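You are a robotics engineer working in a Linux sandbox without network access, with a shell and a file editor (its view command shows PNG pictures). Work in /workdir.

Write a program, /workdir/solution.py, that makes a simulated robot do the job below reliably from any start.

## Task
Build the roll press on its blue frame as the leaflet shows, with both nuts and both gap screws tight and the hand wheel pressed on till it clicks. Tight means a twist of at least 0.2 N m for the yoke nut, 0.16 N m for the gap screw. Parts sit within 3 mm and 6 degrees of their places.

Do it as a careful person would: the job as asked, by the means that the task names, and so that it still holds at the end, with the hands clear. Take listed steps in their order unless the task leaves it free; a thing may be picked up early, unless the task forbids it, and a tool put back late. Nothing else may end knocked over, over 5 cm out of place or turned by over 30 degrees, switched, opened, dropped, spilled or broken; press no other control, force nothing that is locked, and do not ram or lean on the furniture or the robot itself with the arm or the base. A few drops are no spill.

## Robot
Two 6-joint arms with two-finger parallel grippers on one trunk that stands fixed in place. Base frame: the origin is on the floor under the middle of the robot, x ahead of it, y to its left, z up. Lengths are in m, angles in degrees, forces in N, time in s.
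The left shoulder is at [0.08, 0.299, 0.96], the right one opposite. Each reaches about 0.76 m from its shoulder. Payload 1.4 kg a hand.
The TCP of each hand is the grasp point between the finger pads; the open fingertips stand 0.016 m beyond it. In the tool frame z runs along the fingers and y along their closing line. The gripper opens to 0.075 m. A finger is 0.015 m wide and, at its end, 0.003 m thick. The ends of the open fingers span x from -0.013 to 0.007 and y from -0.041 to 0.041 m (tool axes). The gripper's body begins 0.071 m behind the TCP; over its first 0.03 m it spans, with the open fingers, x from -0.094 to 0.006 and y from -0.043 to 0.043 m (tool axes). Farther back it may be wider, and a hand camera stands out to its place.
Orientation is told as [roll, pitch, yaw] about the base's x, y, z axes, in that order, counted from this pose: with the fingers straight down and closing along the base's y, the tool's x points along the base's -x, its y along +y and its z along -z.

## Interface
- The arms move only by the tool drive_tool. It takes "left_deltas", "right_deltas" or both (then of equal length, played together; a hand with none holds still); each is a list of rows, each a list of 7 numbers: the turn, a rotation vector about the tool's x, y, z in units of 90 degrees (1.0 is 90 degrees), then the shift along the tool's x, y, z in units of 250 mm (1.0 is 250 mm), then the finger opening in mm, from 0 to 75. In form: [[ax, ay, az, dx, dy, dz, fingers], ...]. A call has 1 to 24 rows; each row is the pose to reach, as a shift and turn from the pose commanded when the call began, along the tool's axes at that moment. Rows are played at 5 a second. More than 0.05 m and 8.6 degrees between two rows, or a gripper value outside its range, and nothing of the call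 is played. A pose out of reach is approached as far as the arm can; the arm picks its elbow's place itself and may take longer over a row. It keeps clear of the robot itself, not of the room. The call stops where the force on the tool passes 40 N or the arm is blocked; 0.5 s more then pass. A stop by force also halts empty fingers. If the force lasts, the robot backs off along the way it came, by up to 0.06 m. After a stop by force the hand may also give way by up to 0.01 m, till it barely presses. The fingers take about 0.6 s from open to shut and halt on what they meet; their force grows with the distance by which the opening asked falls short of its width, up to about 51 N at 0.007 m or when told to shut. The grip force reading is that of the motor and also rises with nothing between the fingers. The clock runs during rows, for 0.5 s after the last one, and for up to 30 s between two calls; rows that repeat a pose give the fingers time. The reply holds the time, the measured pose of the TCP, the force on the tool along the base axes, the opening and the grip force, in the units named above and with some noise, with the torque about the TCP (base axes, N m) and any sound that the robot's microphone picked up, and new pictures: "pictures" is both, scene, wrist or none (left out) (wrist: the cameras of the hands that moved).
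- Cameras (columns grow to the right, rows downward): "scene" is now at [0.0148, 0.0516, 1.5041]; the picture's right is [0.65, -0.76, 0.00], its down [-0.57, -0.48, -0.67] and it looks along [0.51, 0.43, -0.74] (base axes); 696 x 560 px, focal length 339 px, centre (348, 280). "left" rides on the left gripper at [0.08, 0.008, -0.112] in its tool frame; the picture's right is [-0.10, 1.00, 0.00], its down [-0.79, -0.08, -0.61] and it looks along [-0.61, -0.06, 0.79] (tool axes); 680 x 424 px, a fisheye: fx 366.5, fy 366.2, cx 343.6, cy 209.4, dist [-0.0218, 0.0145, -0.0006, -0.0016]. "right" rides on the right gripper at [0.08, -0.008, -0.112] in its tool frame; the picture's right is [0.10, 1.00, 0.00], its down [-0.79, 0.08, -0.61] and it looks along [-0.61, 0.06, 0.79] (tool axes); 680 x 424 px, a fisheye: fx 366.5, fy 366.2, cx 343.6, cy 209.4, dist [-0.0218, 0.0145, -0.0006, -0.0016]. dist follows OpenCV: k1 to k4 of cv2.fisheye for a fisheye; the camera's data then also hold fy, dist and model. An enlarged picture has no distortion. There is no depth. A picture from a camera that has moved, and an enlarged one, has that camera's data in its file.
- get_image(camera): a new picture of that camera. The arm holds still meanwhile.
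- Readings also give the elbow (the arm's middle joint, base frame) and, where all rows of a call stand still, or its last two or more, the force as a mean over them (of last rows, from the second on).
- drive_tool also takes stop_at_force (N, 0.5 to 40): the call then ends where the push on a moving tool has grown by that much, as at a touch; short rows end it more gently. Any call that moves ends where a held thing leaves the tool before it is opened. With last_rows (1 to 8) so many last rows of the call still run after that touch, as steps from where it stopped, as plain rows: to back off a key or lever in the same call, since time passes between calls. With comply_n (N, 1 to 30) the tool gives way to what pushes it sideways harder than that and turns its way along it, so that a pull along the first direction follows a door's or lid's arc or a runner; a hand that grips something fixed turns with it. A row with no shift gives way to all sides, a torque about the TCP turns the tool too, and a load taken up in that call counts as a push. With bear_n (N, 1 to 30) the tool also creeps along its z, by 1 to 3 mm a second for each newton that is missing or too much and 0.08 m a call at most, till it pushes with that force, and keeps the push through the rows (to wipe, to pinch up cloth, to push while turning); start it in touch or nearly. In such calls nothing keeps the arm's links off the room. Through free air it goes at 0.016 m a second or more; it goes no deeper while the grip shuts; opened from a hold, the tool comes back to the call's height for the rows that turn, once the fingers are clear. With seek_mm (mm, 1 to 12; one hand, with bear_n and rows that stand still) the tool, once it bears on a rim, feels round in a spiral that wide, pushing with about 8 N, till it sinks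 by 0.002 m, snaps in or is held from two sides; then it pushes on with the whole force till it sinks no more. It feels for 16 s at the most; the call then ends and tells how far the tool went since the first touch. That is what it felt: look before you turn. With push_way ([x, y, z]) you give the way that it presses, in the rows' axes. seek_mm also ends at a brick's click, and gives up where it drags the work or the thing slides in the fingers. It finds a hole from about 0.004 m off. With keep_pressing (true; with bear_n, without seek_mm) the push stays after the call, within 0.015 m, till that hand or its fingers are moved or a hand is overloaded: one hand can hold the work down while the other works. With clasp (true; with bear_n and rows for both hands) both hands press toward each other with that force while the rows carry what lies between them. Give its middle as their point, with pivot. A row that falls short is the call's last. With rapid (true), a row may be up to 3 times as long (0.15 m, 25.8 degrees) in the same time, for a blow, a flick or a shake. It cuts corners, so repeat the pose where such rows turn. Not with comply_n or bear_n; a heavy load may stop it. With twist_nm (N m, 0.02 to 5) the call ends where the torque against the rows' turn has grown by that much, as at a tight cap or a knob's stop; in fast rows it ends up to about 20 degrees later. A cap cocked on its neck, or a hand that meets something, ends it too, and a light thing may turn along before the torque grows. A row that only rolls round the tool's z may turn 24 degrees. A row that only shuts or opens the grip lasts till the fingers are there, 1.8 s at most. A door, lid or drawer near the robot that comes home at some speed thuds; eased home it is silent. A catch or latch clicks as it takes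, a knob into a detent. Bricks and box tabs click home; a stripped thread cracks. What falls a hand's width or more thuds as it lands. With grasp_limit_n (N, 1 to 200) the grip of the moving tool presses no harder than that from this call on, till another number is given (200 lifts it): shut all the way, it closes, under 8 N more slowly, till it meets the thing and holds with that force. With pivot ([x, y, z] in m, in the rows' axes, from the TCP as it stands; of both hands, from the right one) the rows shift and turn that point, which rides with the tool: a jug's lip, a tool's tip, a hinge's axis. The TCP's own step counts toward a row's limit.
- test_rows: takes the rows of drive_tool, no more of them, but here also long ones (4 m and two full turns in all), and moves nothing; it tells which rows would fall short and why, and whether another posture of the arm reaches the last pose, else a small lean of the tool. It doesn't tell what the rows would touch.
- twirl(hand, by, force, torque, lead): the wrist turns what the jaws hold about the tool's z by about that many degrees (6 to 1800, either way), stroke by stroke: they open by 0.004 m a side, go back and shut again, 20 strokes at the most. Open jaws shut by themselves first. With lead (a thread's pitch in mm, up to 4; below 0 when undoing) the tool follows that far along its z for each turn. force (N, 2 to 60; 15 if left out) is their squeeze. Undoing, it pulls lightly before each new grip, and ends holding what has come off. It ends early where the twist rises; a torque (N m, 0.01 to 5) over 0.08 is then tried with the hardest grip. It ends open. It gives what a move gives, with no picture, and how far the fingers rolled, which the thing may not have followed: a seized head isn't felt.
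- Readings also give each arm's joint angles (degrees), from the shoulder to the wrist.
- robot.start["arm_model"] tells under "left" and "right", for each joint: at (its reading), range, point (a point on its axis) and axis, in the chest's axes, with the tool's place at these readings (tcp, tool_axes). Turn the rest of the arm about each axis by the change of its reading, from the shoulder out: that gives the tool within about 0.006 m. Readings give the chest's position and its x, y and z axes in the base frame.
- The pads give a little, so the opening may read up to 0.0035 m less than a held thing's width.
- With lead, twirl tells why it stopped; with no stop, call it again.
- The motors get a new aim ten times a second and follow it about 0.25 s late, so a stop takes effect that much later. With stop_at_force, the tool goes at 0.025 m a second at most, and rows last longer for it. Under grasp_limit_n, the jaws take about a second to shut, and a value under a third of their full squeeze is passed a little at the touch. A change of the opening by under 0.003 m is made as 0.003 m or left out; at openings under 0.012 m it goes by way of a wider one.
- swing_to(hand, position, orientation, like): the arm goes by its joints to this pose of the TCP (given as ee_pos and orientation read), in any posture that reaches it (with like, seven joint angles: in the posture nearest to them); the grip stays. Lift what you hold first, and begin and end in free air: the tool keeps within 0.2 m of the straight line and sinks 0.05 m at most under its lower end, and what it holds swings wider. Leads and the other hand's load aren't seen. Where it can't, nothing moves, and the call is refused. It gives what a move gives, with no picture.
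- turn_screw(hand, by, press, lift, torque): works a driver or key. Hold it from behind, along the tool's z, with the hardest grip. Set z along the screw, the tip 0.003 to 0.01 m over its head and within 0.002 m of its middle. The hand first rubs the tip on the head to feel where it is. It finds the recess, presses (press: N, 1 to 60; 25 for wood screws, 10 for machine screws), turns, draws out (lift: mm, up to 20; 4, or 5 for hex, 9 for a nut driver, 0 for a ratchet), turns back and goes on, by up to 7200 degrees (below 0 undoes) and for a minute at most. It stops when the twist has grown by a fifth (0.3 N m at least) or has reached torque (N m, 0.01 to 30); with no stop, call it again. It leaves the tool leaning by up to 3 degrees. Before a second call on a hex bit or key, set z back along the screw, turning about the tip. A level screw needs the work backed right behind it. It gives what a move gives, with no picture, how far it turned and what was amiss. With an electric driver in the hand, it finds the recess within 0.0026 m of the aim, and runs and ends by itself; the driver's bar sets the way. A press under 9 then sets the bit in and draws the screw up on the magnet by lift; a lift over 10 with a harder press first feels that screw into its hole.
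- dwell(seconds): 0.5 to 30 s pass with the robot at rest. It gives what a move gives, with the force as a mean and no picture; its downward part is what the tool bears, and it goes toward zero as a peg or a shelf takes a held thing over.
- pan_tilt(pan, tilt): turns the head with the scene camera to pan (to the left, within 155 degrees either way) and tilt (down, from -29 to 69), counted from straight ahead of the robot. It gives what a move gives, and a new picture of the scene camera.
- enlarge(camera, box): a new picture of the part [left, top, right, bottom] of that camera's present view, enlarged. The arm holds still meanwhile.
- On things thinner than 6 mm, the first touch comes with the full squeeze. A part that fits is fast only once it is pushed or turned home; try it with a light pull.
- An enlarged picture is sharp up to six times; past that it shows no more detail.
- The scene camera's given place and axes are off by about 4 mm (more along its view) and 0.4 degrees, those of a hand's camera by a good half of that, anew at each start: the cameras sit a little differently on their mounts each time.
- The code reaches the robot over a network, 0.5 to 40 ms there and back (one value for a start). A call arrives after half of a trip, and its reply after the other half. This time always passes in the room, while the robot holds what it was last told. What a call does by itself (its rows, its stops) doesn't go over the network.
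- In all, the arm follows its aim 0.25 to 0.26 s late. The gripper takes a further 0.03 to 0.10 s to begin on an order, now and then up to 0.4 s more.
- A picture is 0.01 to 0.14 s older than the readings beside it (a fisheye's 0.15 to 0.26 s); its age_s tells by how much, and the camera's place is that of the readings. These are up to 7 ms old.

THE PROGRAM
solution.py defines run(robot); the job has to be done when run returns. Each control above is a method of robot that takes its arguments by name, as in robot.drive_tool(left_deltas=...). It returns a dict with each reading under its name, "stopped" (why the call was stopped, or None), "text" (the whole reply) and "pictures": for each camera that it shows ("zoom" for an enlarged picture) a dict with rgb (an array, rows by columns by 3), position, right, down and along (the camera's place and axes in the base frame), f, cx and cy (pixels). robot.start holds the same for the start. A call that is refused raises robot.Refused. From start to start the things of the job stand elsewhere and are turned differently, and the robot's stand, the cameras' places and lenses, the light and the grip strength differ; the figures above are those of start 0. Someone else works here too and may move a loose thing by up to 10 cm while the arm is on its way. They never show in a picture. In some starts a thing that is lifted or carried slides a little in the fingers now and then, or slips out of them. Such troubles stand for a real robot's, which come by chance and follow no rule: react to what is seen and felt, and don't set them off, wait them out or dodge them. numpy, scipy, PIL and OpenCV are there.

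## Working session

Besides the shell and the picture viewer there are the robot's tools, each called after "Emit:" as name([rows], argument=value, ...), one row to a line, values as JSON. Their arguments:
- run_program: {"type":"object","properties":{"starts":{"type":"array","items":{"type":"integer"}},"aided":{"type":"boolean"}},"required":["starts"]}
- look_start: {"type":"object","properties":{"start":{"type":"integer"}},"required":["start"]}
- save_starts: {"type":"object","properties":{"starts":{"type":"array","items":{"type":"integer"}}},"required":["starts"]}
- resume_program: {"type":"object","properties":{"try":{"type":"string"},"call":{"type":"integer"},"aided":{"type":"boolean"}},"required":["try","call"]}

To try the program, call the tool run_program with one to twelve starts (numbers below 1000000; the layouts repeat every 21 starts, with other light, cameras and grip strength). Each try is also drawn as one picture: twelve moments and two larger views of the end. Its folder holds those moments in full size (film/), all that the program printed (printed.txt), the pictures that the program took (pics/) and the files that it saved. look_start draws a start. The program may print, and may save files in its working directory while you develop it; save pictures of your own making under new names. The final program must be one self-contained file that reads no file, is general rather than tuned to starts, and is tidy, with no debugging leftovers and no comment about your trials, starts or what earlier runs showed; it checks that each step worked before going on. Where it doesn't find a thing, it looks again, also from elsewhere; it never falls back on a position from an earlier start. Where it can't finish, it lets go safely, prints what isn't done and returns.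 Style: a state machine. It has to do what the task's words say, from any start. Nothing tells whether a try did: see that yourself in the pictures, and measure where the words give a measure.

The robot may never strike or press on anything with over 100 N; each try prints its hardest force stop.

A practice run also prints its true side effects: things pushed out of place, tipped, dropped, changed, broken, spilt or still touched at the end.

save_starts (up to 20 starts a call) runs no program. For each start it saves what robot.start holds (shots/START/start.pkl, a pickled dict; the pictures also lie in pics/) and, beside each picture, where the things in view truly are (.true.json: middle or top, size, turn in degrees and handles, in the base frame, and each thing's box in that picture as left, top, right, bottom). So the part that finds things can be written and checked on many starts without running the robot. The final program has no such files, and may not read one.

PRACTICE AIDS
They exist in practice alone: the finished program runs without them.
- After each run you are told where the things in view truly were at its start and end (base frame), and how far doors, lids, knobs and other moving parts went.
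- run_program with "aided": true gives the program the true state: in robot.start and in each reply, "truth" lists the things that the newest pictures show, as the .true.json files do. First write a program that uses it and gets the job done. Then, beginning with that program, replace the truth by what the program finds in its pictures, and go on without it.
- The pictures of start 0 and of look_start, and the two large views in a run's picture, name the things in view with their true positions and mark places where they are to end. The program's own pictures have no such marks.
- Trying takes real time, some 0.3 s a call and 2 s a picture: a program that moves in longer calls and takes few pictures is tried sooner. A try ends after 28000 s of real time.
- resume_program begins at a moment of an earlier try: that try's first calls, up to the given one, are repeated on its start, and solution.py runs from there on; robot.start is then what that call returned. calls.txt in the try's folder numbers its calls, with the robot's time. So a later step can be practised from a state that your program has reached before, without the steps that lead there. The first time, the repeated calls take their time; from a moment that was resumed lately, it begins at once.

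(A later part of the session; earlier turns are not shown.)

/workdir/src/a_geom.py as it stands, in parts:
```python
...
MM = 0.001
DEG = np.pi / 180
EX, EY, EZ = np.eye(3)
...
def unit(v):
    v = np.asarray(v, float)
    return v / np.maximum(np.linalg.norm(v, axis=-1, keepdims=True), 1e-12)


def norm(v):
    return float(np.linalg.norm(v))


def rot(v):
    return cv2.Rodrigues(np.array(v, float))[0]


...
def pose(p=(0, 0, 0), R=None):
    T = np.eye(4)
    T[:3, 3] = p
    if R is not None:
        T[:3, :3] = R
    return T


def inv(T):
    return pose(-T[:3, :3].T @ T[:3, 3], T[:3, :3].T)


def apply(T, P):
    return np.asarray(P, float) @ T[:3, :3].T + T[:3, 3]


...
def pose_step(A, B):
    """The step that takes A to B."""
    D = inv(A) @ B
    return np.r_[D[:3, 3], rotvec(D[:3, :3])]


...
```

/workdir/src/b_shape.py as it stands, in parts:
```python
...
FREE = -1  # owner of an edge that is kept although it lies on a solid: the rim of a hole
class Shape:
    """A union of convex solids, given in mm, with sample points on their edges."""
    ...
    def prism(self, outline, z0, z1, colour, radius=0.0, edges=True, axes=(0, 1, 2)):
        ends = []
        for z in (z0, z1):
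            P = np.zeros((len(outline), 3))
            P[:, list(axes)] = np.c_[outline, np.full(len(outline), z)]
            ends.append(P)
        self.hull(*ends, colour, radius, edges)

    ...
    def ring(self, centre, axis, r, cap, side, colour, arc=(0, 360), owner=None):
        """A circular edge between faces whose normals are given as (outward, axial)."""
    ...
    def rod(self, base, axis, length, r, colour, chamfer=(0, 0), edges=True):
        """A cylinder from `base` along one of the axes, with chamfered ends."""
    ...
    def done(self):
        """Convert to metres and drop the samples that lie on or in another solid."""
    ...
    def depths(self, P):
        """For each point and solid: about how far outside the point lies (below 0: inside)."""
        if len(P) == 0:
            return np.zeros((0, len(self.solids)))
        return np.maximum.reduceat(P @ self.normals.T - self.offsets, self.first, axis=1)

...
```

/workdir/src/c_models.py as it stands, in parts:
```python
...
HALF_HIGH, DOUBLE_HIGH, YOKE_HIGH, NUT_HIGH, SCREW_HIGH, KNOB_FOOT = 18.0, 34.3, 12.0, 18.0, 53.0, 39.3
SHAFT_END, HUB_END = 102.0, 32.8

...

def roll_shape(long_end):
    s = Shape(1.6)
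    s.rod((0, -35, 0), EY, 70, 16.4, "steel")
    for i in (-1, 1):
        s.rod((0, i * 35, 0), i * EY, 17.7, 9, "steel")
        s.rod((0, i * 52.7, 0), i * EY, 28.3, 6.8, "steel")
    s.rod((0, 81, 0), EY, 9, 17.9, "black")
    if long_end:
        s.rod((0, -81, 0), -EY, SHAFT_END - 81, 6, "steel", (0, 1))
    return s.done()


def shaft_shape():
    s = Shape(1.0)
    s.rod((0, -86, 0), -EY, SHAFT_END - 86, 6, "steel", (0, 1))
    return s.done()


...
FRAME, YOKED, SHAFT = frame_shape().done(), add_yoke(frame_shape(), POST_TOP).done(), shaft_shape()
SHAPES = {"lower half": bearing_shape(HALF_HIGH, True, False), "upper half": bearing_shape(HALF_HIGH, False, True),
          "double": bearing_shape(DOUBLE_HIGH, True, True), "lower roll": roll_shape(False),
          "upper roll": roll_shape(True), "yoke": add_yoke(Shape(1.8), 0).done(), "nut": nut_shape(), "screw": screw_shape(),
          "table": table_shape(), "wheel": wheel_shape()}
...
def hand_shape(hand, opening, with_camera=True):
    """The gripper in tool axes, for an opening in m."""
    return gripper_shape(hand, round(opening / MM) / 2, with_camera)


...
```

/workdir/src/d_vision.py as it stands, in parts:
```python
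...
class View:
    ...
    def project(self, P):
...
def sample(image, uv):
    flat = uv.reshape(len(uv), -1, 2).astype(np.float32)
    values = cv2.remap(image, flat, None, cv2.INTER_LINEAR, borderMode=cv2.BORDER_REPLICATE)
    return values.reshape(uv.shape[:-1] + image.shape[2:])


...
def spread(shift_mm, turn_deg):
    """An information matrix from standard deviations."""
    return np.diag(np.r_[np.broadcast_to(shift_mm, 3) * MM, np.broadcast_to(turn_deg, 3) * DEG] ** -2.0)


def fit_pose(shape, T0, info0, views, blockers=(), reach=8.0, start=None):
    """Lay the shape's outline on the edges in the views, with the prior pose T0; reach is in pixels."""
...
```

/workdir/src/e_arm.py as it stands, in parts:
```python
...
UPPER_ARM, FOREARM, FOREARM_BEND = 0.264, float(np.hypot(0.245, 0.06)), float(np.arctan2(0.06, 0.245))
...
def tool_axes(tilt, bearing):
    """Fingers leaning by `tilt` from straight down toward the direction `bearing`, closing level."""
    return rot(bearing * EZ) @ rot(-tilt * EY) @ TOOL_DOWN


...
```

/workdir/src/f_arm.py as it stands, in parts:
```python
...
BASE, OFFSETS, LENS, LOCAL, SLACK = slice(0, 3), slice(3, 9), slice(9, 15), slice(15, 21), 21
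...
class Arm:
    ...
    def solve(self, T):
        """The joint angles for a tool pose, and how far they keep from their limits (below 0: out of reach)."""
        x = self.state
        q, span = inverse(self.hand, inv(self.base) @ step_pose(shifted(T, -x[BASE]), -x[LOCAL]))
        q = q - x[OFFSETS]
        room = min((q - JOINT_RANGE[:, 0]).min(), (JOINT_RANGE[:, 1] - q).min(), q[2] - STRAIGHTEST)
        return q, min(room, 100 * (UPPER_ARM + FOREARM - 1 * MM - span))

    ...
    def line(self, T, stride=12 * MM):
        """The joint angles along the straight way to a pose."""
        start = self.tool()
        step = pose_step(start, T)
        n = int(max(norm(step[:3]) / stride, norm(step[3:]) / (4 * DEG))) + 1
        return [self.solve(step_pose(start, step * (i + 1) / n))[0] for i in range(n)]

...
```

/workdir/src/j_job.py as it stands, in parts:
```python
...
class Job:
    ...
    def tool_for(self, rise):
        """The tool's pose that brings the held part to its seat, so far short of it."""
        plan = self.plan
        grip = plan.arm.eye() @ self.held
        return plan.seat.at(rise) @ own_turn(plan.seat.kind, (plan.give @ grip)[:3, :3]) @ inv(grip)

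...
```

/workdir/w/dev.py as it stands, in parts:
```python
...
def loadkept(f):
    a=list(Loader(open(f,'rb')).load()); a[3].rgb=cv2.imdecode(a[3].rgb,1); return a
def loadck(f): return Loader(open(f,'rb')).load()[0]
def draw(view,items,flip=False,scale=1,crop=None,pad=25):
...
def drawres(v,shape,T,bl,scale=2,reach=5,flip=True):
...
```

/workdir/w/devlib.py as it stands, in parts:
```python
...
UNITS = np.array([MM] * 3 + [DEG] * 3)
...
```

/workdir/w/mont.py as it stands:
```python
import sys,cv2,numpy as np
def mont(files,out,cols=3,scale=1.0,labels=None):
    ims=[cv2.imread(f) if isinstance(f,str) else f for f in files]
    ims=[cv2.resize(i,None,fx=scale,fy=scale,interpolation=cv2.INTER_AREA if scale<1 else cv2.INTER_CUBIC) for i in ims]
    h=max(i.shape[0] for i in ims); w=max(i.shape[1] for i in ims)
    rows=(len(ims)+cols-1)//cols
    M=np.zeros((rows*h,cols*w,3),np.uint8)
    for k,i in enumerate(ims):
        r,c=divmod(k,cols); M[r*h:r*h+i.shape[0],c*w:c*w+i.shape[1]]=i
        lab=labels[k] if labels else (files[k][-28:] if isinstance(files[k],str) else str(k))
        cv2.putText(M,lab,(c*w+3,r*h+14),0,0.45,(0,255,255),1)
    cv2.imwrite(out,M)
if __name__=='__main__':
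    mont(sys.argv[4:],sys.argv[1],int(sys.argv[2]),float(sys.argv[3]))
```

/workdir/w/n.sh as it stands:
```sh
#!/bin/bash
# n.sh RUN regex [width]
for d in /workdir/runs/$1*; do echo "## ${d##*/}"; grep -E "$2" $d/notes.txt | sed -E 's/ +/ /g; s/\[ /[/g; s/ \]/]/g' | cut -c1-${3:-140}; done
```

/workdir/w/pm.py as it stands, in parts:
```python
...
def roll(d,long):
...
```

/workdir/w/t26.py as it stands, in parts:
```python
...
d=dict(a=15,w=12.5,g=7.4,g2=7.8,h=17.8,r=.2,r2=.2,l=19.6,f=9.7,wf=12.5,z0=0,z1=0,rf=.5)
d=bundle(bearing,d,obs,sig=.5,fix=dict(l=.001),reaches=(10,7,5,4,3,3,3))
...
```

View /workdir/w/m1.png

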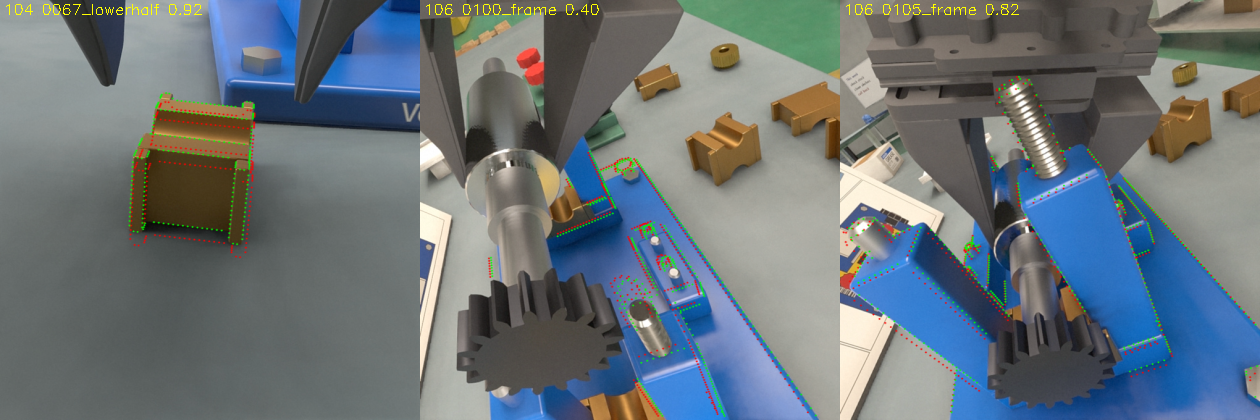

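```bash
cd /workdir && export OMP_NUM_THREADS=1 && cat > w/t50.py <<'E'
exec(open('/workdir/w/dev.py').read())
L=pickle.load(open(f'/workdir/runs/{sys.argv[1]}/log.pkl','rb'))
a,b=int(sys.argv[2]),int(sys.argv[3])
for e in L:
    if a<=e['n']<=b and e['tag']=='follow':
        r=e['route']; 
        print(e['n'],len(r),'want',((r[-1]-r[0])/DEG).round(2),'got',((e['angles']-r[0])/DEG).round(2),'F',e['wrench'][:3].round(0))
    if e['n']==a and e['tag']=='follow': print('q',e['q']/DEG, 'trims',e['trims']/DEG)
E
python3 w/t50.py 035_start106 99 130 | sed -E 's/ +/ /g; s/\[ /[/g; s/ \]/]/g'; grep calibrated runs/035_start106/notes.txt | cut -c1-300
```

```text
99 17 want [21.58 28.59 -62.14 10.22 12.45 2.32] got [22.01 28.13 -61.66 10.62 12.56 2.49] F [-3. 2. -9.]
q [30.18 58.36 42.99 49.94 85.3 -62.98] trims [[0.04 -0.23 -0.18 -0.01 0.19 -0.09]
 [0.09 -0.06 -0.28 -0.13 -0.04 0.13]]
102 2 want [-0.46 0. 0. -0.51 0. 0.12] got [-0.51 -0.13 0.58 -0.49 0.09 0.08] F [1. -1. -6.]
103 2 want [0. 0. 0. -0.54 -0.29 0.] got [-0.05 0.16 -0.28 -0.16 -0.29 -0.03] F [-0. 1. -6.]
104 8 want [0.03 3.31 12.32 -15.77 -0.07 0.01] got [-0. 3.4 13. -16.32 -0.01 0.02] F [-0. -1. -6.]
106 2 want [0. 0.39 -0.94 0. -0.76 -0.1] got [-0. 0.33 -0.71 0.01 -0.43 -0.19] F [-1. 1. -7.]
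107 2 want [0. 0. -0.21 0. -0.34 0.] got [-0. 0.04 -0.25 0.16 -0.04 -0.08] F [-1. 0. -7.]
108 2 want [0. 0. 0. -0.14 -0.3 0.17] got [-0. -0.04 0.09 -0.05 -0.04 0.08] F [1. 1. -6.]
109 2 want [0. 0. 0. -0.18 -0.26 0.09] got [-0. 0.06 -0.08 0.05 -0.01 0.05] F [-2. 1. -6.]
110 2 want [0. 0. 0. -0.15 -0.25 0.] got [-0. 0.02 -0.04 0.04 -0.06 -0.06] F [-1. 1. -6.]
111 2 want [0. 0. 0. -0.16 -0.19 0.09] got [0. -0.04 0.09 -0.08 -0.03 0.09] F [1. -0. -7.]
113 2 want [0. 0. 0. -0.18 -0.38 0.] got [0. 0.06 -0.07 0.03 -0.07 -0.02] F [-1. 0. -6.]
114 2 want [0. 0. 0. -0.16 -0.31 0.] got [0. -0.02 0.06 -0.05 -0.04 0.02] F [-0. 0. -6.]
115 2 want [0. 0. 0. -0.17 -0.26 0.] got [0. 0. 0.01 0. -0.05 -0.01] F [-0. -1. -7.]
116 2 want [0. 0. -0.17 0. -0.21 0.] got [-0. -0.01 0. 0.01 -0.22 0.03] F [-0. -1. -6.]
117 2 want [0. 0. 0. -0.2 0. 0.] got [-0. -0.08 0.49 -0.11 0.1 0.01] F [1. -2. -7.]
118 2 want [0. 0. -0.54 0. -0.09 -0.09] got [-0. -0.01 0.11 -0.1 -0.39 -0.01] F [2. -2. -7.]
119 2 want [0. -0.31 0. 0. 0. 0.] got [0. -0.08 0.14 -0.07 0. 0.] F [2. 0. -6.]
121 2 want [0. 0. -0.58 0. -0.1 -0.13] got [0. 0.09 -0.16 0.05 -0.11 -0.01] F [-0. 0. -7.]
122 2 want [0. 0. -0.51 0. 0. -0.1] got [0. 0.03 -0.05 0.02 0.02 -0.47] F [0. 0. -6.]
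123 2 want [0. 0. -0.48 0. 0. 0.41] got [-0.13 0.12 -1.56 0.55 0.05 0.46] F [1. -1. -7.]
124 2 want [0. 0. 0.56 0. -0.48 -0.16] got [-0.06 -0.06 0.53 -0.05 -0.46 -0.47] F [1. -1. -6.]
125 2 want [0.54 0.17 0. 0. 1.61 0.61] got [0.24 0.22 -0.07 0.11 1.49 0.47] F [-1. 0. -7.]
126 2 want [0. 0. 0. 0. -0.87 -0.09] got [-0. 0. -0. 0. -0.3 -0.08] F [-2. 0. -7.]
127 2 want [0. 1.12 0. 0. 0. 0.] got [0. 0.36 -0.05 0.06 -0.01 0.07] F [-4. 2. -3.]
128 2 want [0. 0.78 0. 0. 0. 0.] got [-0. 0.09 -0.13 0.08 -0.05 0.01] F [-5. 2. -3.]
129 2 want [0. 0.75 0. 0. 0. 0.] got [-0. 0.21 -0.14 0.06 -0.02 0.17] F [-5. 3. -3.]
130 2 want [0. -0.55 0. 0. 0. 0.] got [0. -0.14 0.1 -0.05 0.03 0.02] F [-1. 1. -6.]
[34 66s] calibrated [('left', array([-7.99,  2.31, -2.3 ]), array([-0.5 ,  0.73, -0.51, -2.29, -0.59, -0.26])), ('right', array([16.89,  4.66, -6.38]), array([-0.33,  0.66, -0.24,  2.9 , -0.8 , -4.31]))]
```

```bash
cd /workdir && export OMP_NUM_THREADS=1 && cat > w/t51.py <<'E'
exec(open('/workdir/w/dev.py').read())
job=loadck('/workdir/runs/035_start106/c0103_insert.ck')
p=job.plan; arm=p.arm
for rise in (30,20,12,6,0):
    T=job.tool_for(rise*MM); h=hand_shape(arm.hand,33.7*MM)
    P=apply(T,h.skin); d=FRAME.depths(P).min(1); i=d.argmin()
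    Q=apply(inv(T),FRAME.skin); e=h.depths(Q).min(1); j=e.argmin()
    print(rise, round(d[i]/MM,1), P[i]/MM, h.skin[i]/MM,'|', round(e[j]/MM,1), FRAME.skin[j]/MM, Q[j]/MM)
T=job.tool_for(12*MM)
for x in (-25.6,25.6):
  for y,z in ((-66,127.4 if x>0 else 116.5),(66,127.4 if x<0 else 116.5)):
    print((x,y,z), apply(inv(T),np.array([x,y,z])*MM)/MM)
E
python3 w/t51.py; python3 - <<'E'
import cv2
im=cv2.imread('/workdir/runs/035_start106/film/08_220s.png'); print(im.shape)
E
ls runs/035_start106/pics | head -60 | tr '\n' ' '
```

```text
30 17.5 [-46.44  39.5  122.06] [  6.8  -23.77 -62.  ] | 23.0 [-25.6   62.53 127.4 ] [ 29.77  -2.56 -66.05]
20 17.0 [-46.26 -40.27 122.54] [-71.45 -19.36 -43.82] | 19.9 [-25.6   62.53 127.4 ] [ 26.69   1.66 -74.58]
12 13.5 [-48.53 -45.62 119.02] [-78.18 -19.55 -46.73] | 17.4 [-25.6   62.53 127.4 ] [ 24.22   5.04 -81.4 ]
6 12.3 [-23.49  11.28  47.27] [ -0.86 -24.5    0.  ] | 14.5 [35.8 22.  35.3] [21.29 24.2  30.19]
0 9.1 [-27.61  21.05  44.37] [  6.8 -26.9  -7.6] | 10.3 [35.8  18.33 35.3 ] [15.99 26.73 26.32]
(-25.6, -66, 116.5) [-93.34   0.12 -28.54]
(-25.6, 66, 127.4) [ 27.48   5.05 -82.57]
(25.6, -66, 127.4) [-89.48  51.13 -17.43]
(25.6, 66, 116.5) [ 38.07  46.85 -52.88]
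(400, 640, 3)
000_left.json 000_left.png 000_right.json 000_right.png 000_scene.json 000_scene.png 003_scene.json 003_scene.png 004_zoom.json 004_zoom.png 005_zoom.json 005_zoom.png 006_zoom.json 006_zoom.png 007_zoom.json 007_zoom.png 008_zoom.json 008_zoom.png 009_zoom.json 009_zoom.png 010_zoom.json 010_zoom.png 011_zoom.json 011_zoom.png 012_zoom.json 012_zoom.png 013_zoom.json 013_zoom.png 015_zoom.json 015_zoom.png 019_zoom.json 019_zoom.png 021_zoom.json 021_zoom.png 024_zoom.json 024_zoom.png 026_zoom.json 026_zoom.png 033_zoom.json 033_zoom.png 036_zoom.json 036_zoom.png 038_zoom.json 038_zoom.png 041_zoom.json 041_zoom.png 048_zoom.json 048_zoom.png 051_zoom.json 051_zoom.png 058_zoom.json 058_zoom.png 059_zoom.json 059_zoom.png 062_zoom.json 062_zoom.png 066_zoom.json 066_zoom.png 073_zoom.json 073_zoom.png 
```

View /workdir/runs/035_start106/film/08_220s.png

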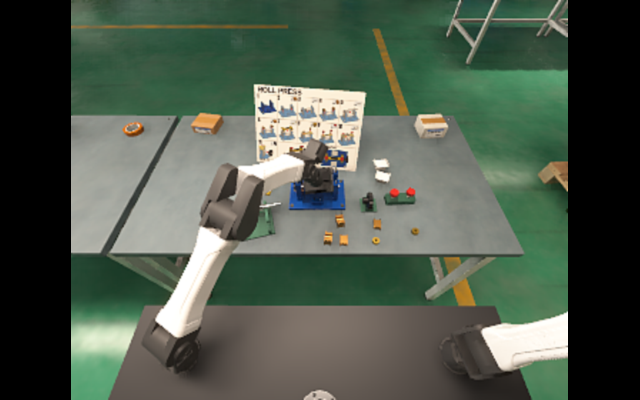

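```bash
cd /workdir && export OMP_NUM_THREADS=1 && cat > w/t52.py <<'E'
exec(open('/workdir/w/dev.py').read())
job=loadck('/workdir/runs/035_start106/c0103_insert.ck')
ims=[]
shape,T,info,v,bl,search,fit=loadkept('/workdir/runs/035_start106/k0101_lowerroll.pkl')
im=drawres(v,shape,fit.T,bl,scale=1.3); ims.append(im); print(v.rgb.shape, np.sqrt(np.diag(np.linalg.inv(fit.info)))/UNITS)
shape,T,info,v,bl,search,fit=loadkept('/workdir/runs/035_start106/k0112_frame.pkl')
print(np.sqrt(np.diag(np.linalg.inv(fit.info)))/UNITS)
R=v.T@job.held
v.rgb=(255*(v.rgb/255)**.75).astype(np.uint8)
ims.append(draw(v,[(SHAPES['lower roll'],R),(SHAPES['lower half'],fit.T@pose((0,.066,.0311))),(FRAME,fit.T)],True,1.3))
h=min(i.shape[0] for i in ims)
cv2.imwrite('/workdir/w/m1.png',np.hstack([i[:h] for i in ims]))
E
python3 w/t52.py
```

```text
(680, 680, 3) [0.06 0.35 0.24 0.15 0.7  0.06]
[0.07 0.14 0.14 0.09 0.05 0.07]
```

View /workdir/w/m1.png

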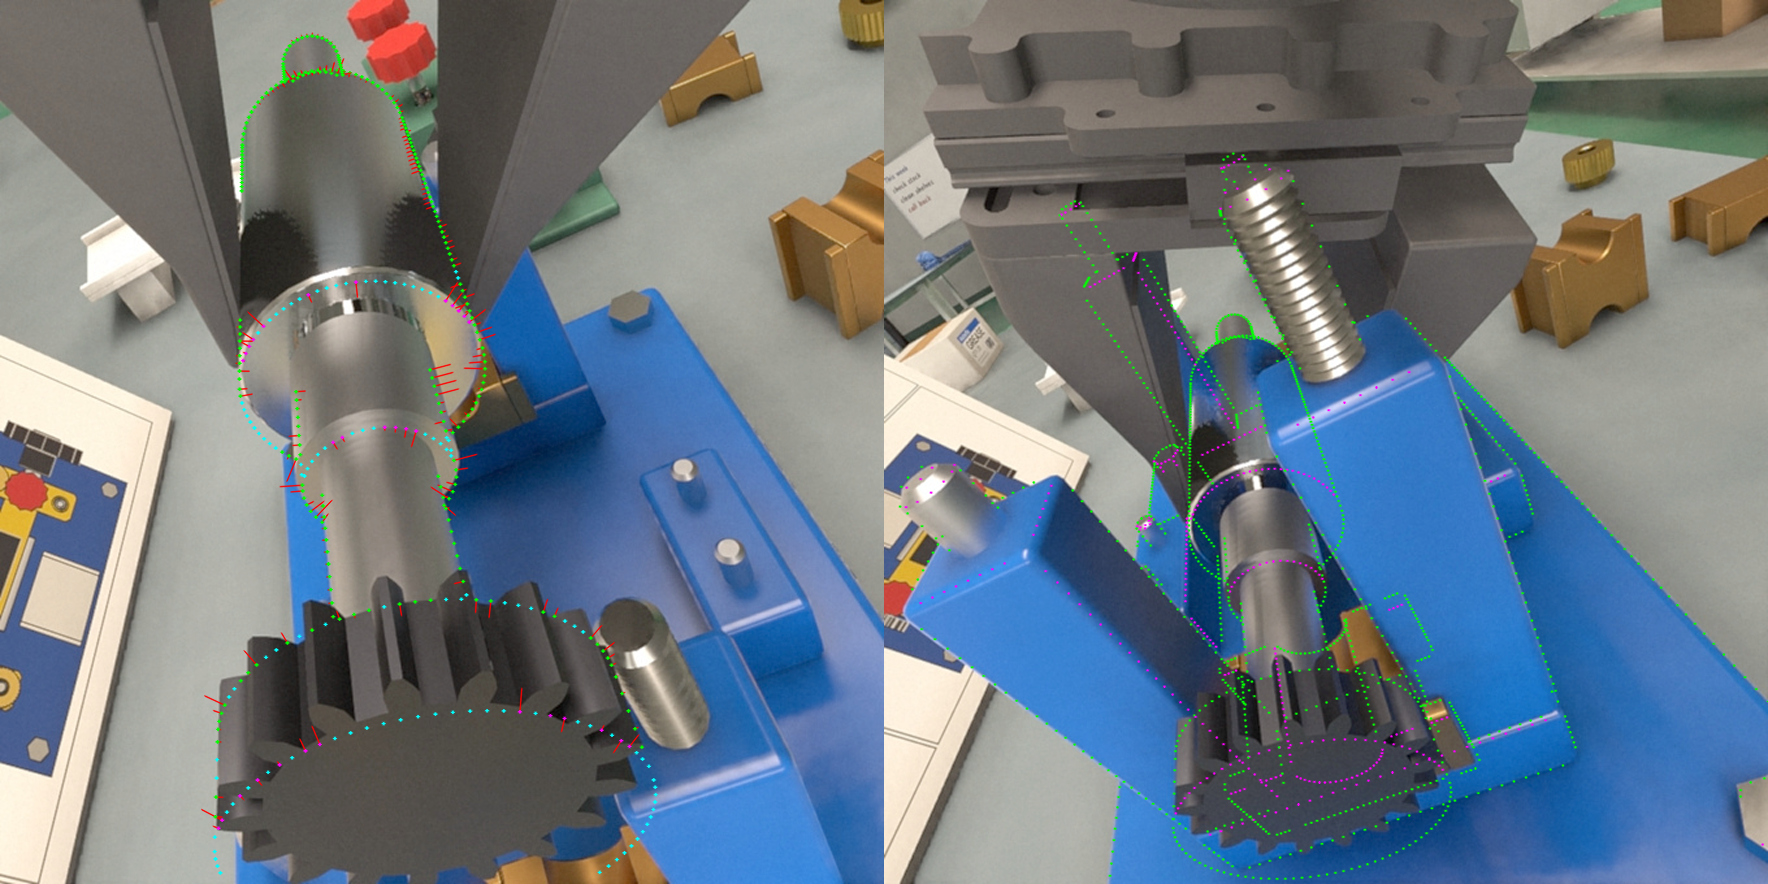

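```bash
cd /workdir && export OMP_NUM_THREADS=1 && ls runs/0{2,3}*/k*roll.pkl | wc -l && cat > w/t53.py <<'E'
exec(open('/workdir/w/dev.py').read())
shape,T,info,v,bl,search,fit=loadkept('/workdir/runs/035_start106/k0101_lowerroll.pkl')
for dy in np.arange(-7,3,1.):
    f=fit_pose(shape,fit.T@pose((0,dy*MM,0)),info+spread((100,0.05,100),100),[v],bl,4)
    print(dy,round(f.share,2),round(f.merit,3),end=' | ')
T=fit.T@pose((0,-3.2*MM,0))
g=np.arange(-22,22,.07)*MM
ims=[]
for y in (90,):
    P=np.stack(np.broadcast_arrays(g[None,:],y*MM,-g[:,None]),-1)
    im=sample(v.rgb,v.project(apply(T,P)))
    im=(255*(im/255)**.6).astype(np.uint8)
    for r in (14,16,18): cv2.circle(im,(len(g)//2,len(g)//2),int(r/.07),(0,255,0),1)
    ims.append(im)
# side profile in the plane through the axis that faces the camera
eye=apply(inv(T),v.T[:3,3]); u=unit(np.array([eye[0],0,eye[2]]))
ys=np.arange(20,64,.07)*MM
for r in (16.4,9):
    a=np.linspace(-1.2,1.2,300)
    d=np.cos(a)[:,None]*u+np.sin(a)[:,None]*np.cross(EY,u)
    P=d[None]*r*MM+ys[:,None,None]*EY
    im=sample(v.rgb,v.project(apply(T,P)))
    for y in range(20,64,5): cv2.line(im,(0,int((y-20)/.07)),(25,int((y-20)/.07)),(255,0,0),1); cv2.putText(im,str(y),(26,int((y-20)/.07)+4),0,.4,(255,0,0))
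    ims.append(im[:len(g)])
cv2.imwrite('/workdir/w/m1.png',np.hstack(ims)[:,:,::-1])
E
python3 w/t53.py
```

```text
79
-7.0 0.3 0.25 | -6.0 0.32 0.259 | -5.0 0.41 0.345 | -4.0 0.44 0.423 | -3.0 0.47 0.46 | -2.0 0.47 0.434 | -1.0 0.5 0.416 | 0.0 0.53 0.436 | 1.0 0.51 0.41 | 2.0 0.51 0.403 | 
```

View /workdir/w/m1.png

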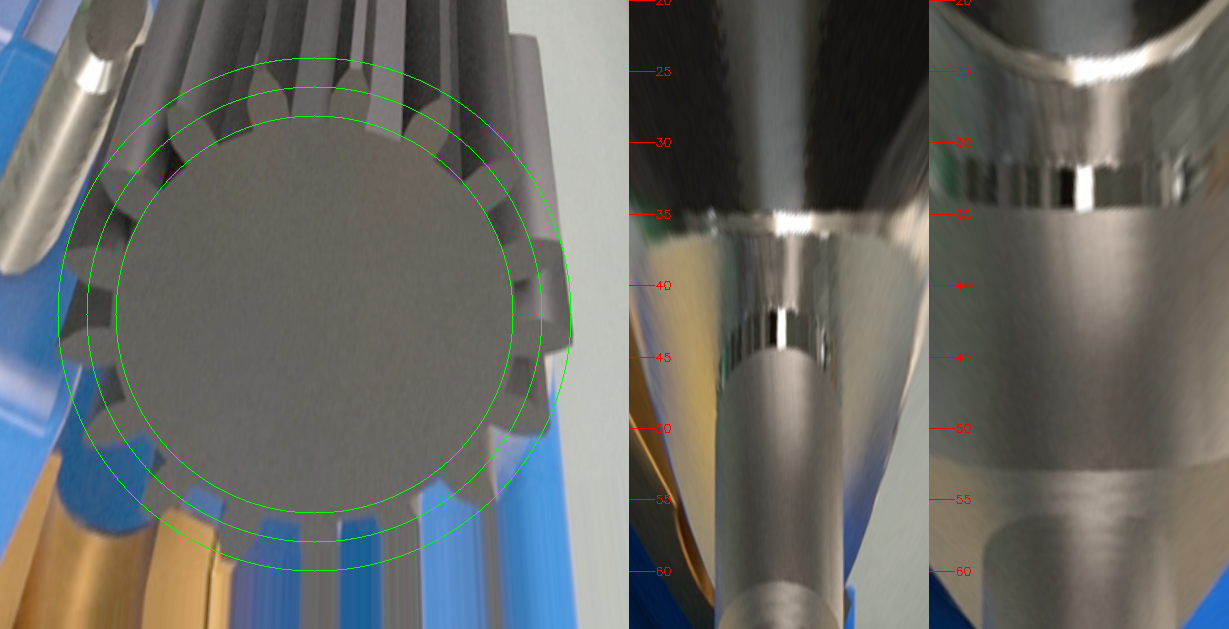

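```bash
cd /workdir && export OMP_NUM_THREADS=1
python3 - <<'E'
import re
s=open('/workdir/src/c_models.py').read()
old=s[s.index('def roll_shape'):s.index('def shaft_shape')]
new='''def roll_shape(long_end):
    s = Shape(1.6)
    s.rod((0, -35.4, 0), EY, 70.8, 16.4, "steel", (0.7, 0.7))
    for i in (-1, 1):
        s.rod((0, i * 35.4, 0), i * EY, 17.6, 9, "steel")
        s.ring(np.array([0, i * 35.5, 0]), i * EY, 9.1, (0, 1), (1, 0), "steel", owner=FREE)
        s.rod((0, i * 53, 0), i * EY, 28, 6.8, "steel")
    s.rod((0, 81, 0), EY, 9, 14.2, "black")
    tooth = np.array([(13.5, -1.4), (16, -1.4), (18.1, -0.35), (18.1, 0.35), (16, 1.4), (13.5, 1.4)])
    for a in np.arange(TEETH) * 2 * np.pi / TEETH:
        s.prism(tooth @ rot(a * EZ)[:2, :2], 81, 90, "black", axes=(0, 2, 1))
    if long_end:
        s.rod((0, -81, 0), -EY, SHAFT_END - 81, 6, "steel", (0, 1))
    return s.done()


'''
s=s.replace(old,new).replace("SHAFT_END, HUB_END = 102.0, 32.8","SHAFT_END, HUB_END, TEETH = 102.0, 32.8, 17")
open('/workdir/src/c_models.py','w').write(s)
E
cat > w/t54.py <<'E'
exec(open('/workdir/w/dev.py').read())
fs=sorted(glob.glob('/workdir/runs/035*/k*roll.pkl'))
print(len(SHAPES['lower roll'].P),len(SHAPES['lower roll'].skin),len(SHAPES['lower roll'].normals))
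for f in fs[int(sys.argv[1])::int(sys.argv[2])]:
    shape,T,info,v,bl,search,fit=loadkept(f)
    t=time.time(); R=[]
    sc=v.f[0]/norm(T[:3,3]-v.T[:3,3])
    for dy in (-3,0,3):
        for sp in (0,7,14):
            T0=fit.T@pose((0,dy*MM,0),rot(sp*DEG*EY))
            g=fit_pose(shape,T0,spread((1,3,1),(.5,5,.5)),[v],bl,2*MM*sc)
            R.append((g.merit,g.share,pose_step(fit.T,g.T)/UNITS))
    R.sort(key=lambda r:-r[0])
    oth=[r for r in R if abs(r[2][1]-R[0][2][1])>1]
    print(f[-28:-4],'old %.2f'%fit.share,'new %.2f %.2f'%R[0][:2],R[0][2].round(1),'n same',sum(abs(r[2][1]-R[0][2][1])<.5 for r in R),'rival %.2f'%(oth[0][0] if oth else 0),'%.1fs'%(time.time()-t))
E
python3 w/t54.py 0 2 | sed -E 's/ +/ /g'
```

```text
1471 1860 220
start102/k0094_lowerroll old 0.43 new 0.42 0.48 [-0. -0.6 -0.1 0.2 6.4 -0.2] n same 1 rival 0.36 0.3s
start102/k0103_lowerroll old 0.40 new 0.44 0.46 [ 0.1 0.4 0.7 0.5 5.1 -0. ] n same 3 rival 0.30 0.4s
start102/k0177_upperroll old 0.54 new 0.45 0.52 [-0.1 0.2 0.4 0.1 0.4 0.1] n same 2 rival 0.44 0.3s
start102/k0186_upperroll old 0.37 new 0.47 0.55 [ 0.1 0.1 0.1 -0. 3.8 0.1] n same 2 rival 0.27 0.4s
start106/k0093_lowerroll old 0.54 new 0.45 0.45 [-0. -2.3 -0.2 0.4 5.5 -0. ] n same 3 rival 0.44 0.2s
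start106/k0101_lowerroll old 0.53 new 0.52 0.62 [-0. -3.2 -0.8 0.1 3.9 0. ] n same 2 rival 0.35 0.4s
start107/k0108_lowerroll old 0.58 new 0.55 0.68 [-0. 0.5 0.2 0.1 4.2 0. ] n same 3 rival 0.42 0.3s
start107/k0143_lowerroll old 0.54 new 0.48 0.54 [ 0. 0.1 -0.2 0. 0. -0. ] n same 3 rival 0.42 0.2s
start107/k0208_upperroll old 0.48 new 0.55 0.63 [ 0. -0. 0. 0.1 4.2 0. ] n same 3 rival 0.38 0.3s
start107/k0236_upperroll old 0.66 new 0.63 0.67 [-0. 0.5 0.3 0. -0. 0. ] n same 3 rival 0.57 0.2s
start108/k0137_lowerroll old 0.46 new 0.35 0.44 [-0.2 -0.3 0.1 0.1 2.3 -0. ] n same 3 rival 0.34 0.3s
start108/k0220_lowerroll old 0.56 new 0.47 0.55 [ 0. -0.6 -0.2 0.1 -0.5 -0. ] n same 2 rival 0.38 0.2s
start110/k0118_lowerroll old 0.50 new 0.42 0.40 [-0.1 -2.3 0.4 0.3 1.7 0.1] n same 2 rival 0.39 0.3s
start110/k0140_lowerroll old 0.50 new 0.50 0.56 [-0. 0.6 0.3 0. 8.8 0. ] n same 3 rival 0.41 0.2s
start110/k0217_upperroll old 0.49 new 0.59 0.69 [-0. -0.1 -0. -0. 4.3 0. ] n same 3 rival 0.36 0.3s
start110/k0239_upperroll old 0.59 new 0.61 0.60 [-0.1 0.5 0.2 0.3 6.3 0.1] n same 3 rival 0.52 0.3s
start111/k0100_lowerroll old 0.54 new 0.41 0.51 [-0. 3.8 0.3 0. 7.1 0. ] n same 3 rival 0.40 0.3s
start111/k0182_lowerroll old 0.50 new 0.46 0.51 [ 0. 0.2 0. 0. 14. 0.1] n same 3 rival 0.38 0.2s
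start111/k0243_upperroll old 0.53 new 0.42 0.48 [-0.1 -2.8 -0.6 0.1 6. 0. ] n same 3 rival 0.38 0.3s
start111/k0265_upperroll old 0.54 new 0.58 0.57 [ 0.1 -0.7 0.4 0.2 7. 0.1] n same 5 rival 0.51 0.3s
start112/k0101_lowerroll old 0.51 new 0.43 0.43 [-0.1 -2.2 0.5 0.5 2. 0. ] n same 3 rival 0.39 0.3s
start112/k0162_lowerroll old 0.47 new 0.47 0.51 [0. 0.7 0.2 0.1 7.5 0.1] n same 3 rival 0.41 0.2s
start112/k0222_upperroll old 0.53 new 0.58 0.71 [ 0. -0.2 -0.1 -0.1 4.4 0. ] n same 3 rival 0.38 0.3s
start112/k0248_upperroll old 0.51 new 0.56 0.55 [-0.1 0.3 0.7 0.1 12.2 0.1] n same 3 rival 0.47 0.3s
start115/k0107_lowerroll old 0.56 new 0.43 0.52 [-0. -0.2 0. 0.2 15.5 0. ] n same 3 rival 0.40 0.3s
start115/k0180_lowerroll old 0.51 new 0.49 0.60 [-0. 0.2 0.3 -0. 12.1 0.1] n same 2 rival 0.42 0.2s
start115/k0256_upperroll old 0.48 new 0.58 0.66 [ 0. -0. -0. 0.1 4. 0. ] n same 2 rival 0.38 0.3s
start115/k0284_upperroll old 0.57 new 0.60 0.60 [-0. 0.7 0.4 0.1 8.5 0. ] n same 3 rival 0.55 0.3s
```

```bash
cd /workdir && export OMP_NUM_THREADS=1 && cat > w/t55.py <<'E'
exec(open('/workdir/w/dev.py').read())
runs=sorted(glob.glob('/workdir/runs/035_*'))+sorted(glob.glob('/workdir/runs/022_*'))+sorted(glob.glob('/workdir/runs/02[01]_*'))+['/workdir/runs/032_start12']
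for r in runs:
    cks=sorted(glob.glob(r+'/c*_choose.ck'))
    if not cks: continue
    try: job=loadck(cks[-1])
    except Exception as e: continue
    out=[]
    for arm in job.arms:
        arm.state[LOCAL]=0
        res=[]
        for lim in (15,8):
            STRAIGHTEST=FOREARM_BEND+lim*DEG
            for t in np.arange(30,70,.5):
                R=tool_axes(t*DEG,0)
                T=pose(np.array([66.9,0,72.1+7])*MM,R)@pose((-2.8*MM,0,-9*MM))
                if arm.solve(T)[1]>0: break
            res.append(t)
        out.append((arm.hand,res,round(arm.state[OFFSETS][3]/DEG,1)))
    n=int(r.split('start')[1])
    print(r[-12:],'layout',n%21,inv(job.bench.base)[:3,3].round(3)*1000,out)
E
python3 w/t55.py | sed 's/np.float64//g'; python3 - <<'E'
import json
d=json.load(open('/workdir/shots/1/pics/000_scene.true.json'))
print([ (t['name']) for t in (d if isinstance(d,list) else d['things'])])
E
w/n.sh 035 "check " 90 | awk '{print}' | head -70 | cut -d']' -f2- | sed 's/ check//' | paste - - | cut -c1-170
```

```text
035_start102 layout 18 [593.  12. 736.] [('left', [(47.0), (46.0)], (0.7)), ('right', [(49.0), (48.0)], (2.1))]
035_start103 layout 19 [585.  11. 744.] [('left', [(46.0), (45.5)], (2.1)), ('right', [(49.0), (48.0)], (2.2))]
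035_start104 layout 20 [587.   9. 745.] [('left', [(46.5), (46.0)], (1.2)), ('right', [(51.0), (50.0)], (-0.3))]
035_start106 layout 1 [595.  14. 735.] [('left', [(50.5), (49.5)], (-2.4)), ('right', [(47.5), (47.0)], (2.9))]
035_start107 layout 2 [592.   8. 731.] [('left', [(45.5), (44.5)], (2.2)), ('right', [(49.0), (48.0)], (1.9))]
035_start108 layout 3 [598.  17. 737.] [('left', [(46.0), (45.5)], (0.7)), ('right', [(46.0), (45.0)], (3.9))]
035_start110 layout 5 [595.  11. 731.] [('left', [(49.0), (48.0)], (-1.6)), ('right', [(51.0), (50.0)], (0.8))]
035_start111 layout 6 [595.   9. 734.] [('left', [(42.0), (41.0)], (8.6)), ('right', [(51.0), (50.0)], (-0.7))]
035_start112 layout 7 [593.   9. 737.] [('left', [(47.5), (47.0)], (0.1)), ('right', [(49.0), (48.0)], (1.9))]
035_start115 layout 10 [594.  13. 737.] [('left', [(46.0), (45.5)], (1.4)), ('right', [(51.0), (50.0)], (-0.5))]
/022_start11 layout 11 [588.   6. 738.] [('left', [(49.0), (48.0)], (-0.6)), ('right', [(48.5), (48.0)], (2.0))]
/022_start12 layout 12 [591.   7. 741.] [('left', [(48.5), (47.5)], (-0.9)), ('right', [(55.0), (54.0)], (-3.0))]
s/022_start6 layout 6 [592.  14. 738.] [('left', [(42.0), (41.5)], (8.3)), ('right', [(51.0), (50.0)], (-0.7))]
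s/022_start9 layout 9 [587.   6. 740.] [('left', [(47.0), (46.0)], (1.2)), ('right', [(46.5), (45.5)], (4.3))]
/021_start11 layout 11 [589.   6. 739.] [('left', [(49.5), (49.0)], (-0.7)), ('right', [(48.5), (47.5)], (2.1))]
/021_start12 layout 12 [591.   7. 742.] [('left', [(48.5), (47.5)], (-1.2)), ('right', [(54.5), (53.5)], (-2.5))]
s/021_start6 layout 6 [593.  14. 739.] [('left', [(42.0), (41.0)], (7.8)), ('right', [(51.0), (50.0)], (-0.6))]
s/021_start9 layout 9 [587.   5. 740.] [('left', [(47.0), (46.0)], (1.1)), ('right', [(47.0), (46.0)], (4.5))]
/032_start12 layout 12 [591.   7. 741.] [('left', [(48.5), (47.5)], (-0.9)), ('right', [(54.5), (53.5)], (-3.3))]
['lower roll', 'long-ended upper roll', 'press yoke', 'half bearing', 'double bearing', 'half bearing', 'feed table', 'half bearing', 'double bearing', 'half bearing', 'feed table', 'yoke nut', 'gap screw', 'yoke nut', 'gap screw', 'hand wheel']
## 035_start101	## 035_start102
 left lower half 0.5 [-0.1 -0.32 -0.99 0.41 0.1 -0.09]	 right lower half 0.55 [-0.04 -0.21 -0.16 -0.02 -0.08 0.5]
 lower roll 0.51 [0.05 0.49 2.39 -0.36 0. -0.43]	 left double 0.43 [0.08 -0.04 -0.15 0.33 0.48 0.32]
 right double 0.71 [0.16 -0.39 0.03 0.3 0.54 -0.06]	 upper roll 0.56 [0.35 0.2 2.46 0.76 -0. 0.04]
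 left upper half 0.81 [0.35 -0.29 -0.47 0.16 0.27 -0.22]	 right upper half 0.91 [0.71 -0.21 -0.56 -0.05 0.31 -0.15]
 yoke 0.76 [2.01 -0.76 4.03 0.36 0.11 0.54]	## 035_start103
 left lower half 0.54 [-0.1 -0.3 -0.46 0.43 -0.14 0.2]	## 035_start104
 left lower half 0.6 [-0.01 0.04 -0.23 0.29 0.13 -0.01]	## 035_start106
 left lower half 0.49 [-0.03 -0.15 -0.44 0.57 0.16 -0.4]	 right lower half 0.67 [-0.01 0. -0.42 0.06 0.33 -0.27]
## 035_start107	 left lower half 0.56 [-0.08 0.14 -0.9 0.27 0.2 0.2]
 right lower half 0.48 [0.01 -0.06 0.03 -0.33 0.06 0.27]	 lower roll 0.54 [0.27 -0.12 -0.65 -0.26 0. -0.01]
 left double 0.63 [0.13 0.02 -0.4 0.12 0.45 0.46]	 right double 0.71 [0.14 -0.35 0.03 0.09 0.48 -0.21]
 upper roll 0.66 [0.22 0.13 1.45 1.13 0. 0.]	 left upper half 0.86 [0.15 -0.09 -2.39 0.06 0.05 -0.61]
 right upper half 0.86 [0.11 0.27 -2.89 0.09 0.15 0.05]	 yoke 0.77 [1.21 -2.72 6.05 0.06 -0.69 -0.28]
## 035_start108	 left lower half 0.57 [-0.01 -0.03 -0.19 0.48 0.05 -0.25]
 right lower half 0.58 [-0.07 -0.25 -0.78 -0.22 0.23 0.32]	 lower roll 0.56 [-0.18 -0.26 -0.34 1.51 0. -0.14]
 left double 0.54 [0.09 0.17 -0.14 -0.42 0.6 -0.54]	## 035_start109
## 035_start110	 left lower half 0.54 [0.08 0.05 0.47 0.33 0.17 -0.1]
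 right lower half 0.81 [-0.02 -0.05 -0.49 -0.24 0.31 0.32]	 lower roll 0.5 [-0.14 0.16 -0.36 0.67 0. -0.32]
 left double 0.51 [-0.03 -0.07 -0.29 0.52 0.16 0.45]	 right double 0.6 [0.13 0.19 0.06 -0.39 0.56 -0.19]
 upper roll 0.59 [0.12 0.23 1.3 0.33 -0. 0.03]	 left upper half 0.83 [0.32 -0.17 -0.36 -0.05 0.28 -0.66]
 right upper half 0.89 [0.39 -0.33 -1.16 0.71 0.39 -0.1]	## 035_start111
 left lower half 0.59 [-0.12 -0.13 -0.93 0.35 -0.01 -0.25]	 right lower half 0.67 [0.08 0.16 0.44 -0.31 0.11 0.11]
 lower roll 0.5 [1.92 -0.29 5.41 1.17 0. 0.22]	 left double 0.56 [0.09 -0.11 -0.26 0.19 0.3 -0.1]
 right double 0.73 [0.1 -0.15 -0.08 0.14 0.49 0.1]	 upper roll 0.54 [0.25 0.64 1.12 0.53 -0. 0.01]
 left upper half 0.78 [0.14 0.11 -0.5 0.51 0.46 -0.33]	 right upper half 0.91 [0.54 -0.32 -0.52 0.73 0.09 0.09]
 yoke 0.81 [0.26 -0.21 0.11 0.36 -0.21 0.6]	## 035_start112
 left lower half 0.64 [-0.01 -0.11 -0.38 0.36 0.33 -0.2]	 right lower half 0.49 [-0.06 -0.08 -0.5 -0. -0.03 0.15]
 lower roll 0.47 [1.73 1.25 0.85 0.22 -0. -0.32]	 left double 0.53 [0.17 0.06 -0.41 0.14 0.56 0.61]
 right double 0.78 [0.12 -0.17 -0.03 0.2 0.47 -0.13]	 upper roll 0.51 [0.48 -0.1 2.36 -0.37 0. -0.18]
 left upper half 0.82 [0.03 -0.82 -0.74 1.03 -0.07 -0.24]	 right upper half 0.93 [0.59 -0.25 -0.44 -0.11 0.21 -0.09]
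 yoke 0.81 [0.26 -0.34 0.24 -0.01 -0.18 0.36]	## 035_start115
 left lower half 0.62 [-0.04 -0.05 -0.41 0.36 0.06 -0.28]	 right lower half 0.5 [0.01 -0.11 0.13 -0.15 0.01 0.25]
 lower roll 0.51 [-0.21 0.22 1.54 -0.29 0. -0.3]	 left double 0.63 [0.14 0.1 -0.32 0.05 0.69 0.01]
 right double 0.55 [0.16 -0.16 -0.4 -0.07 0.55 -0.67]	 upper roll 0.57 [0.55 0.19 1.48 0.97 -0. -0.03]
```

```bash
cd /workdir && cp -r src src_v1 && cp w/devlib.py w/devlib_v1.py
for k in "lower half" "upper half" double "lower roll" "upper roll" yoke nut screw table wheel; do echo -n "$k part: "; cat runs/0{22,23,24,25,26,27,28,29,30,31,32,34,35}*/notes.txt | grep "\] part $k " | sed -E "s/.*part $k ([0-9.]+).*/\1/" | sort -n | awk '{a[NR]=$1} END{print NR, a[1], a[2], a[3], a[int(NR*.25)+1], a[int(NR/2)+1], a[NR]}'; done
python3 - <<'E'
import glob,re,collections
D=collections.defaultdict(list)
for f in glob.glob('/workdir/runs/0[23]*/notes.txt'):
    cur=None
    for l in open(f):
        m=re.search(r'== \w+ (?:left |right |front |rear |hand )?(.*)',l)
        if m: cur=m.group(1)
        m=re.search(r'\] (held|knob) ([0-9.]+)',l)
        if m: D[m.group(1),cur].append(float(m.group(2)))
for k,v in D.items(): v.sort(); print(k,len(v),v[:4],v[len(v)//2],v[-1])
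E
grep -h twists runs/03*/notes.txt runs/02[6-9]*/notes.txt | sed -E 's/ +/ /g' | cut -c1-200; grep -h stroke runs/032*/notes.txt | sed -E 's/ +/ /g' | tail -9| cut -c1-120; tail -12 runs/035_start102/calls.txt | cut -c1-150
```

```text
lower half part: 53 0.0 0.01 0.01 0.77 0.84 0.95
upper half part: 34 0.21 0.38 0.43 0.81 0.88 0.95
double part: 40 0.59 0.71 0.71 0.81 0.85 0.96
lower roll part: 22 0.41 0.43 0.46 0.51 0.53 0.63
upper roll part: 18 0.43 0.44 0.45 0.48 0.53 0.6
yoke part: 18 0.19 0.73 0.76 0.8 0.87 0.92
nut part: 4 0.54 0.55 0.63 0.55 0.63 0.68
screw part: 4 0.71 0.74 0.89 0.74 0.89 0.92
table part: 2 0.4 0.78  0.4 0.78 0.78
wheel part: 2 0.72 0.9  0.72 0.9 0.9
('knob', 'screw') 17 [0.38, 0.39, 0.4, 0.43] 0.48 0.85
('held', 'screw') 2 [0.54, 0.66] 0.66 0.66
('held', 'yoke') 9 [0.08, 0.64, 0.69, 0.69] 0.74 0.8
('held', 'lower half') 45 [0.48, 0.5, 0.59, 0.63] 0.8 0.95
('held', 'lower roll') 11 [0.4, 0.41, 0.42, 0.43] 0.48 0.53
('held', 'double') 19 [0.78, 0.79, 0.8, 0.8] 0.9 0.94
('held', 'upper roll') 9 [0.36, 0.37, 0.38, 0.4] 0.41 0.48
('held', 'upper half') 16 [0.71, 0.8, 0.81, 0.84] 0.9 0.93
('held', 'nut') 2 [0.57, 0.66] 0.66 0.66
('held', None) 2 [0.57, 0.58] 0.58 0.58
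('held', 'table') 1 [0.71] 0.71 0.71
('held', 'wheel') 4 [0.69, 0.78, 0.78, 0.83] 0.78 0.83
('knob', 'nut') 11 [0.31, 0.44, 0.46, 0.51] 0.64 0.77
[562 960s] twists [0. 0.37 0.36 0.4 0.43]
[651 1155s] twists [0. 0.36 0.36 0.37 0.44 0.5 ]
[741 1348s] twists [0. 0.47 0.68]
[856 1569s] twists [0. 0.71 0.93]
[834 1525s] stroke [ 0.36 -1.53 -1.29] [2. 0. 0.93] [-2.89 -3.71 -0.7 ] 0.07 29.3
[835 1529s] stroke [ 0.51 -1.52 -0.17] [2.18 0. 0.29] [-1.39 -2.8 0.3 ] 0.06 29.6
[836 1533s] stroke [-0.4 -2.45 0.7 ] [2.43 0. 0.2 ] [-1.59 -2.9 0.6 ] 0.08 29.3
[837 1537s] stroke [-0.15 -1.82 -1. ] [2.23 0. 0.55] [-3.09 -2.91 -0.5 ] 0.11 29.6
[841 1543s] stroke [-0.2 -1.5 0.08] [2.15 0. 0.05] [-2.29 -2.61 -1. ] 0.07 29.6
[842 1546s] stroke [-0.44 -1.47 0.49] [2.05 0. 0.1 ] [-2.59 -3.11 0.1 ] 0.09 29.6
[843 1550s] stroke [ 0.1 -1.62 0.35] [1.83 0. 0.34] [-2.19 -2.91 -0.1 ] 0.09 29.6
[844 1554s] stroke [-0.29 -0.8 -0.54] [1.88 0. 0.52] [-3. -1.71 -0.5 ] 0.09 29.3
[845 1558s] stroke [-3.24 -2.83 0.94] [1.74 0. 0.25] [-1.79 -4.51 -0.8 ] 0.34 29.6
280 448.4 s enlarge
281 449.9 s drive_tool
282 451.1 s drive_tool
283 452.2 s drive_tool
284 453.3 s drive_tool
285 453.3 s enlarge
286 454.8 s drive_tool
287 455.9 s drive_tool
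288 457.6 s drive_tool
289 458.7 s drive_tool
290 460.6 s drive_tool
291 460.7 s enlarge
```

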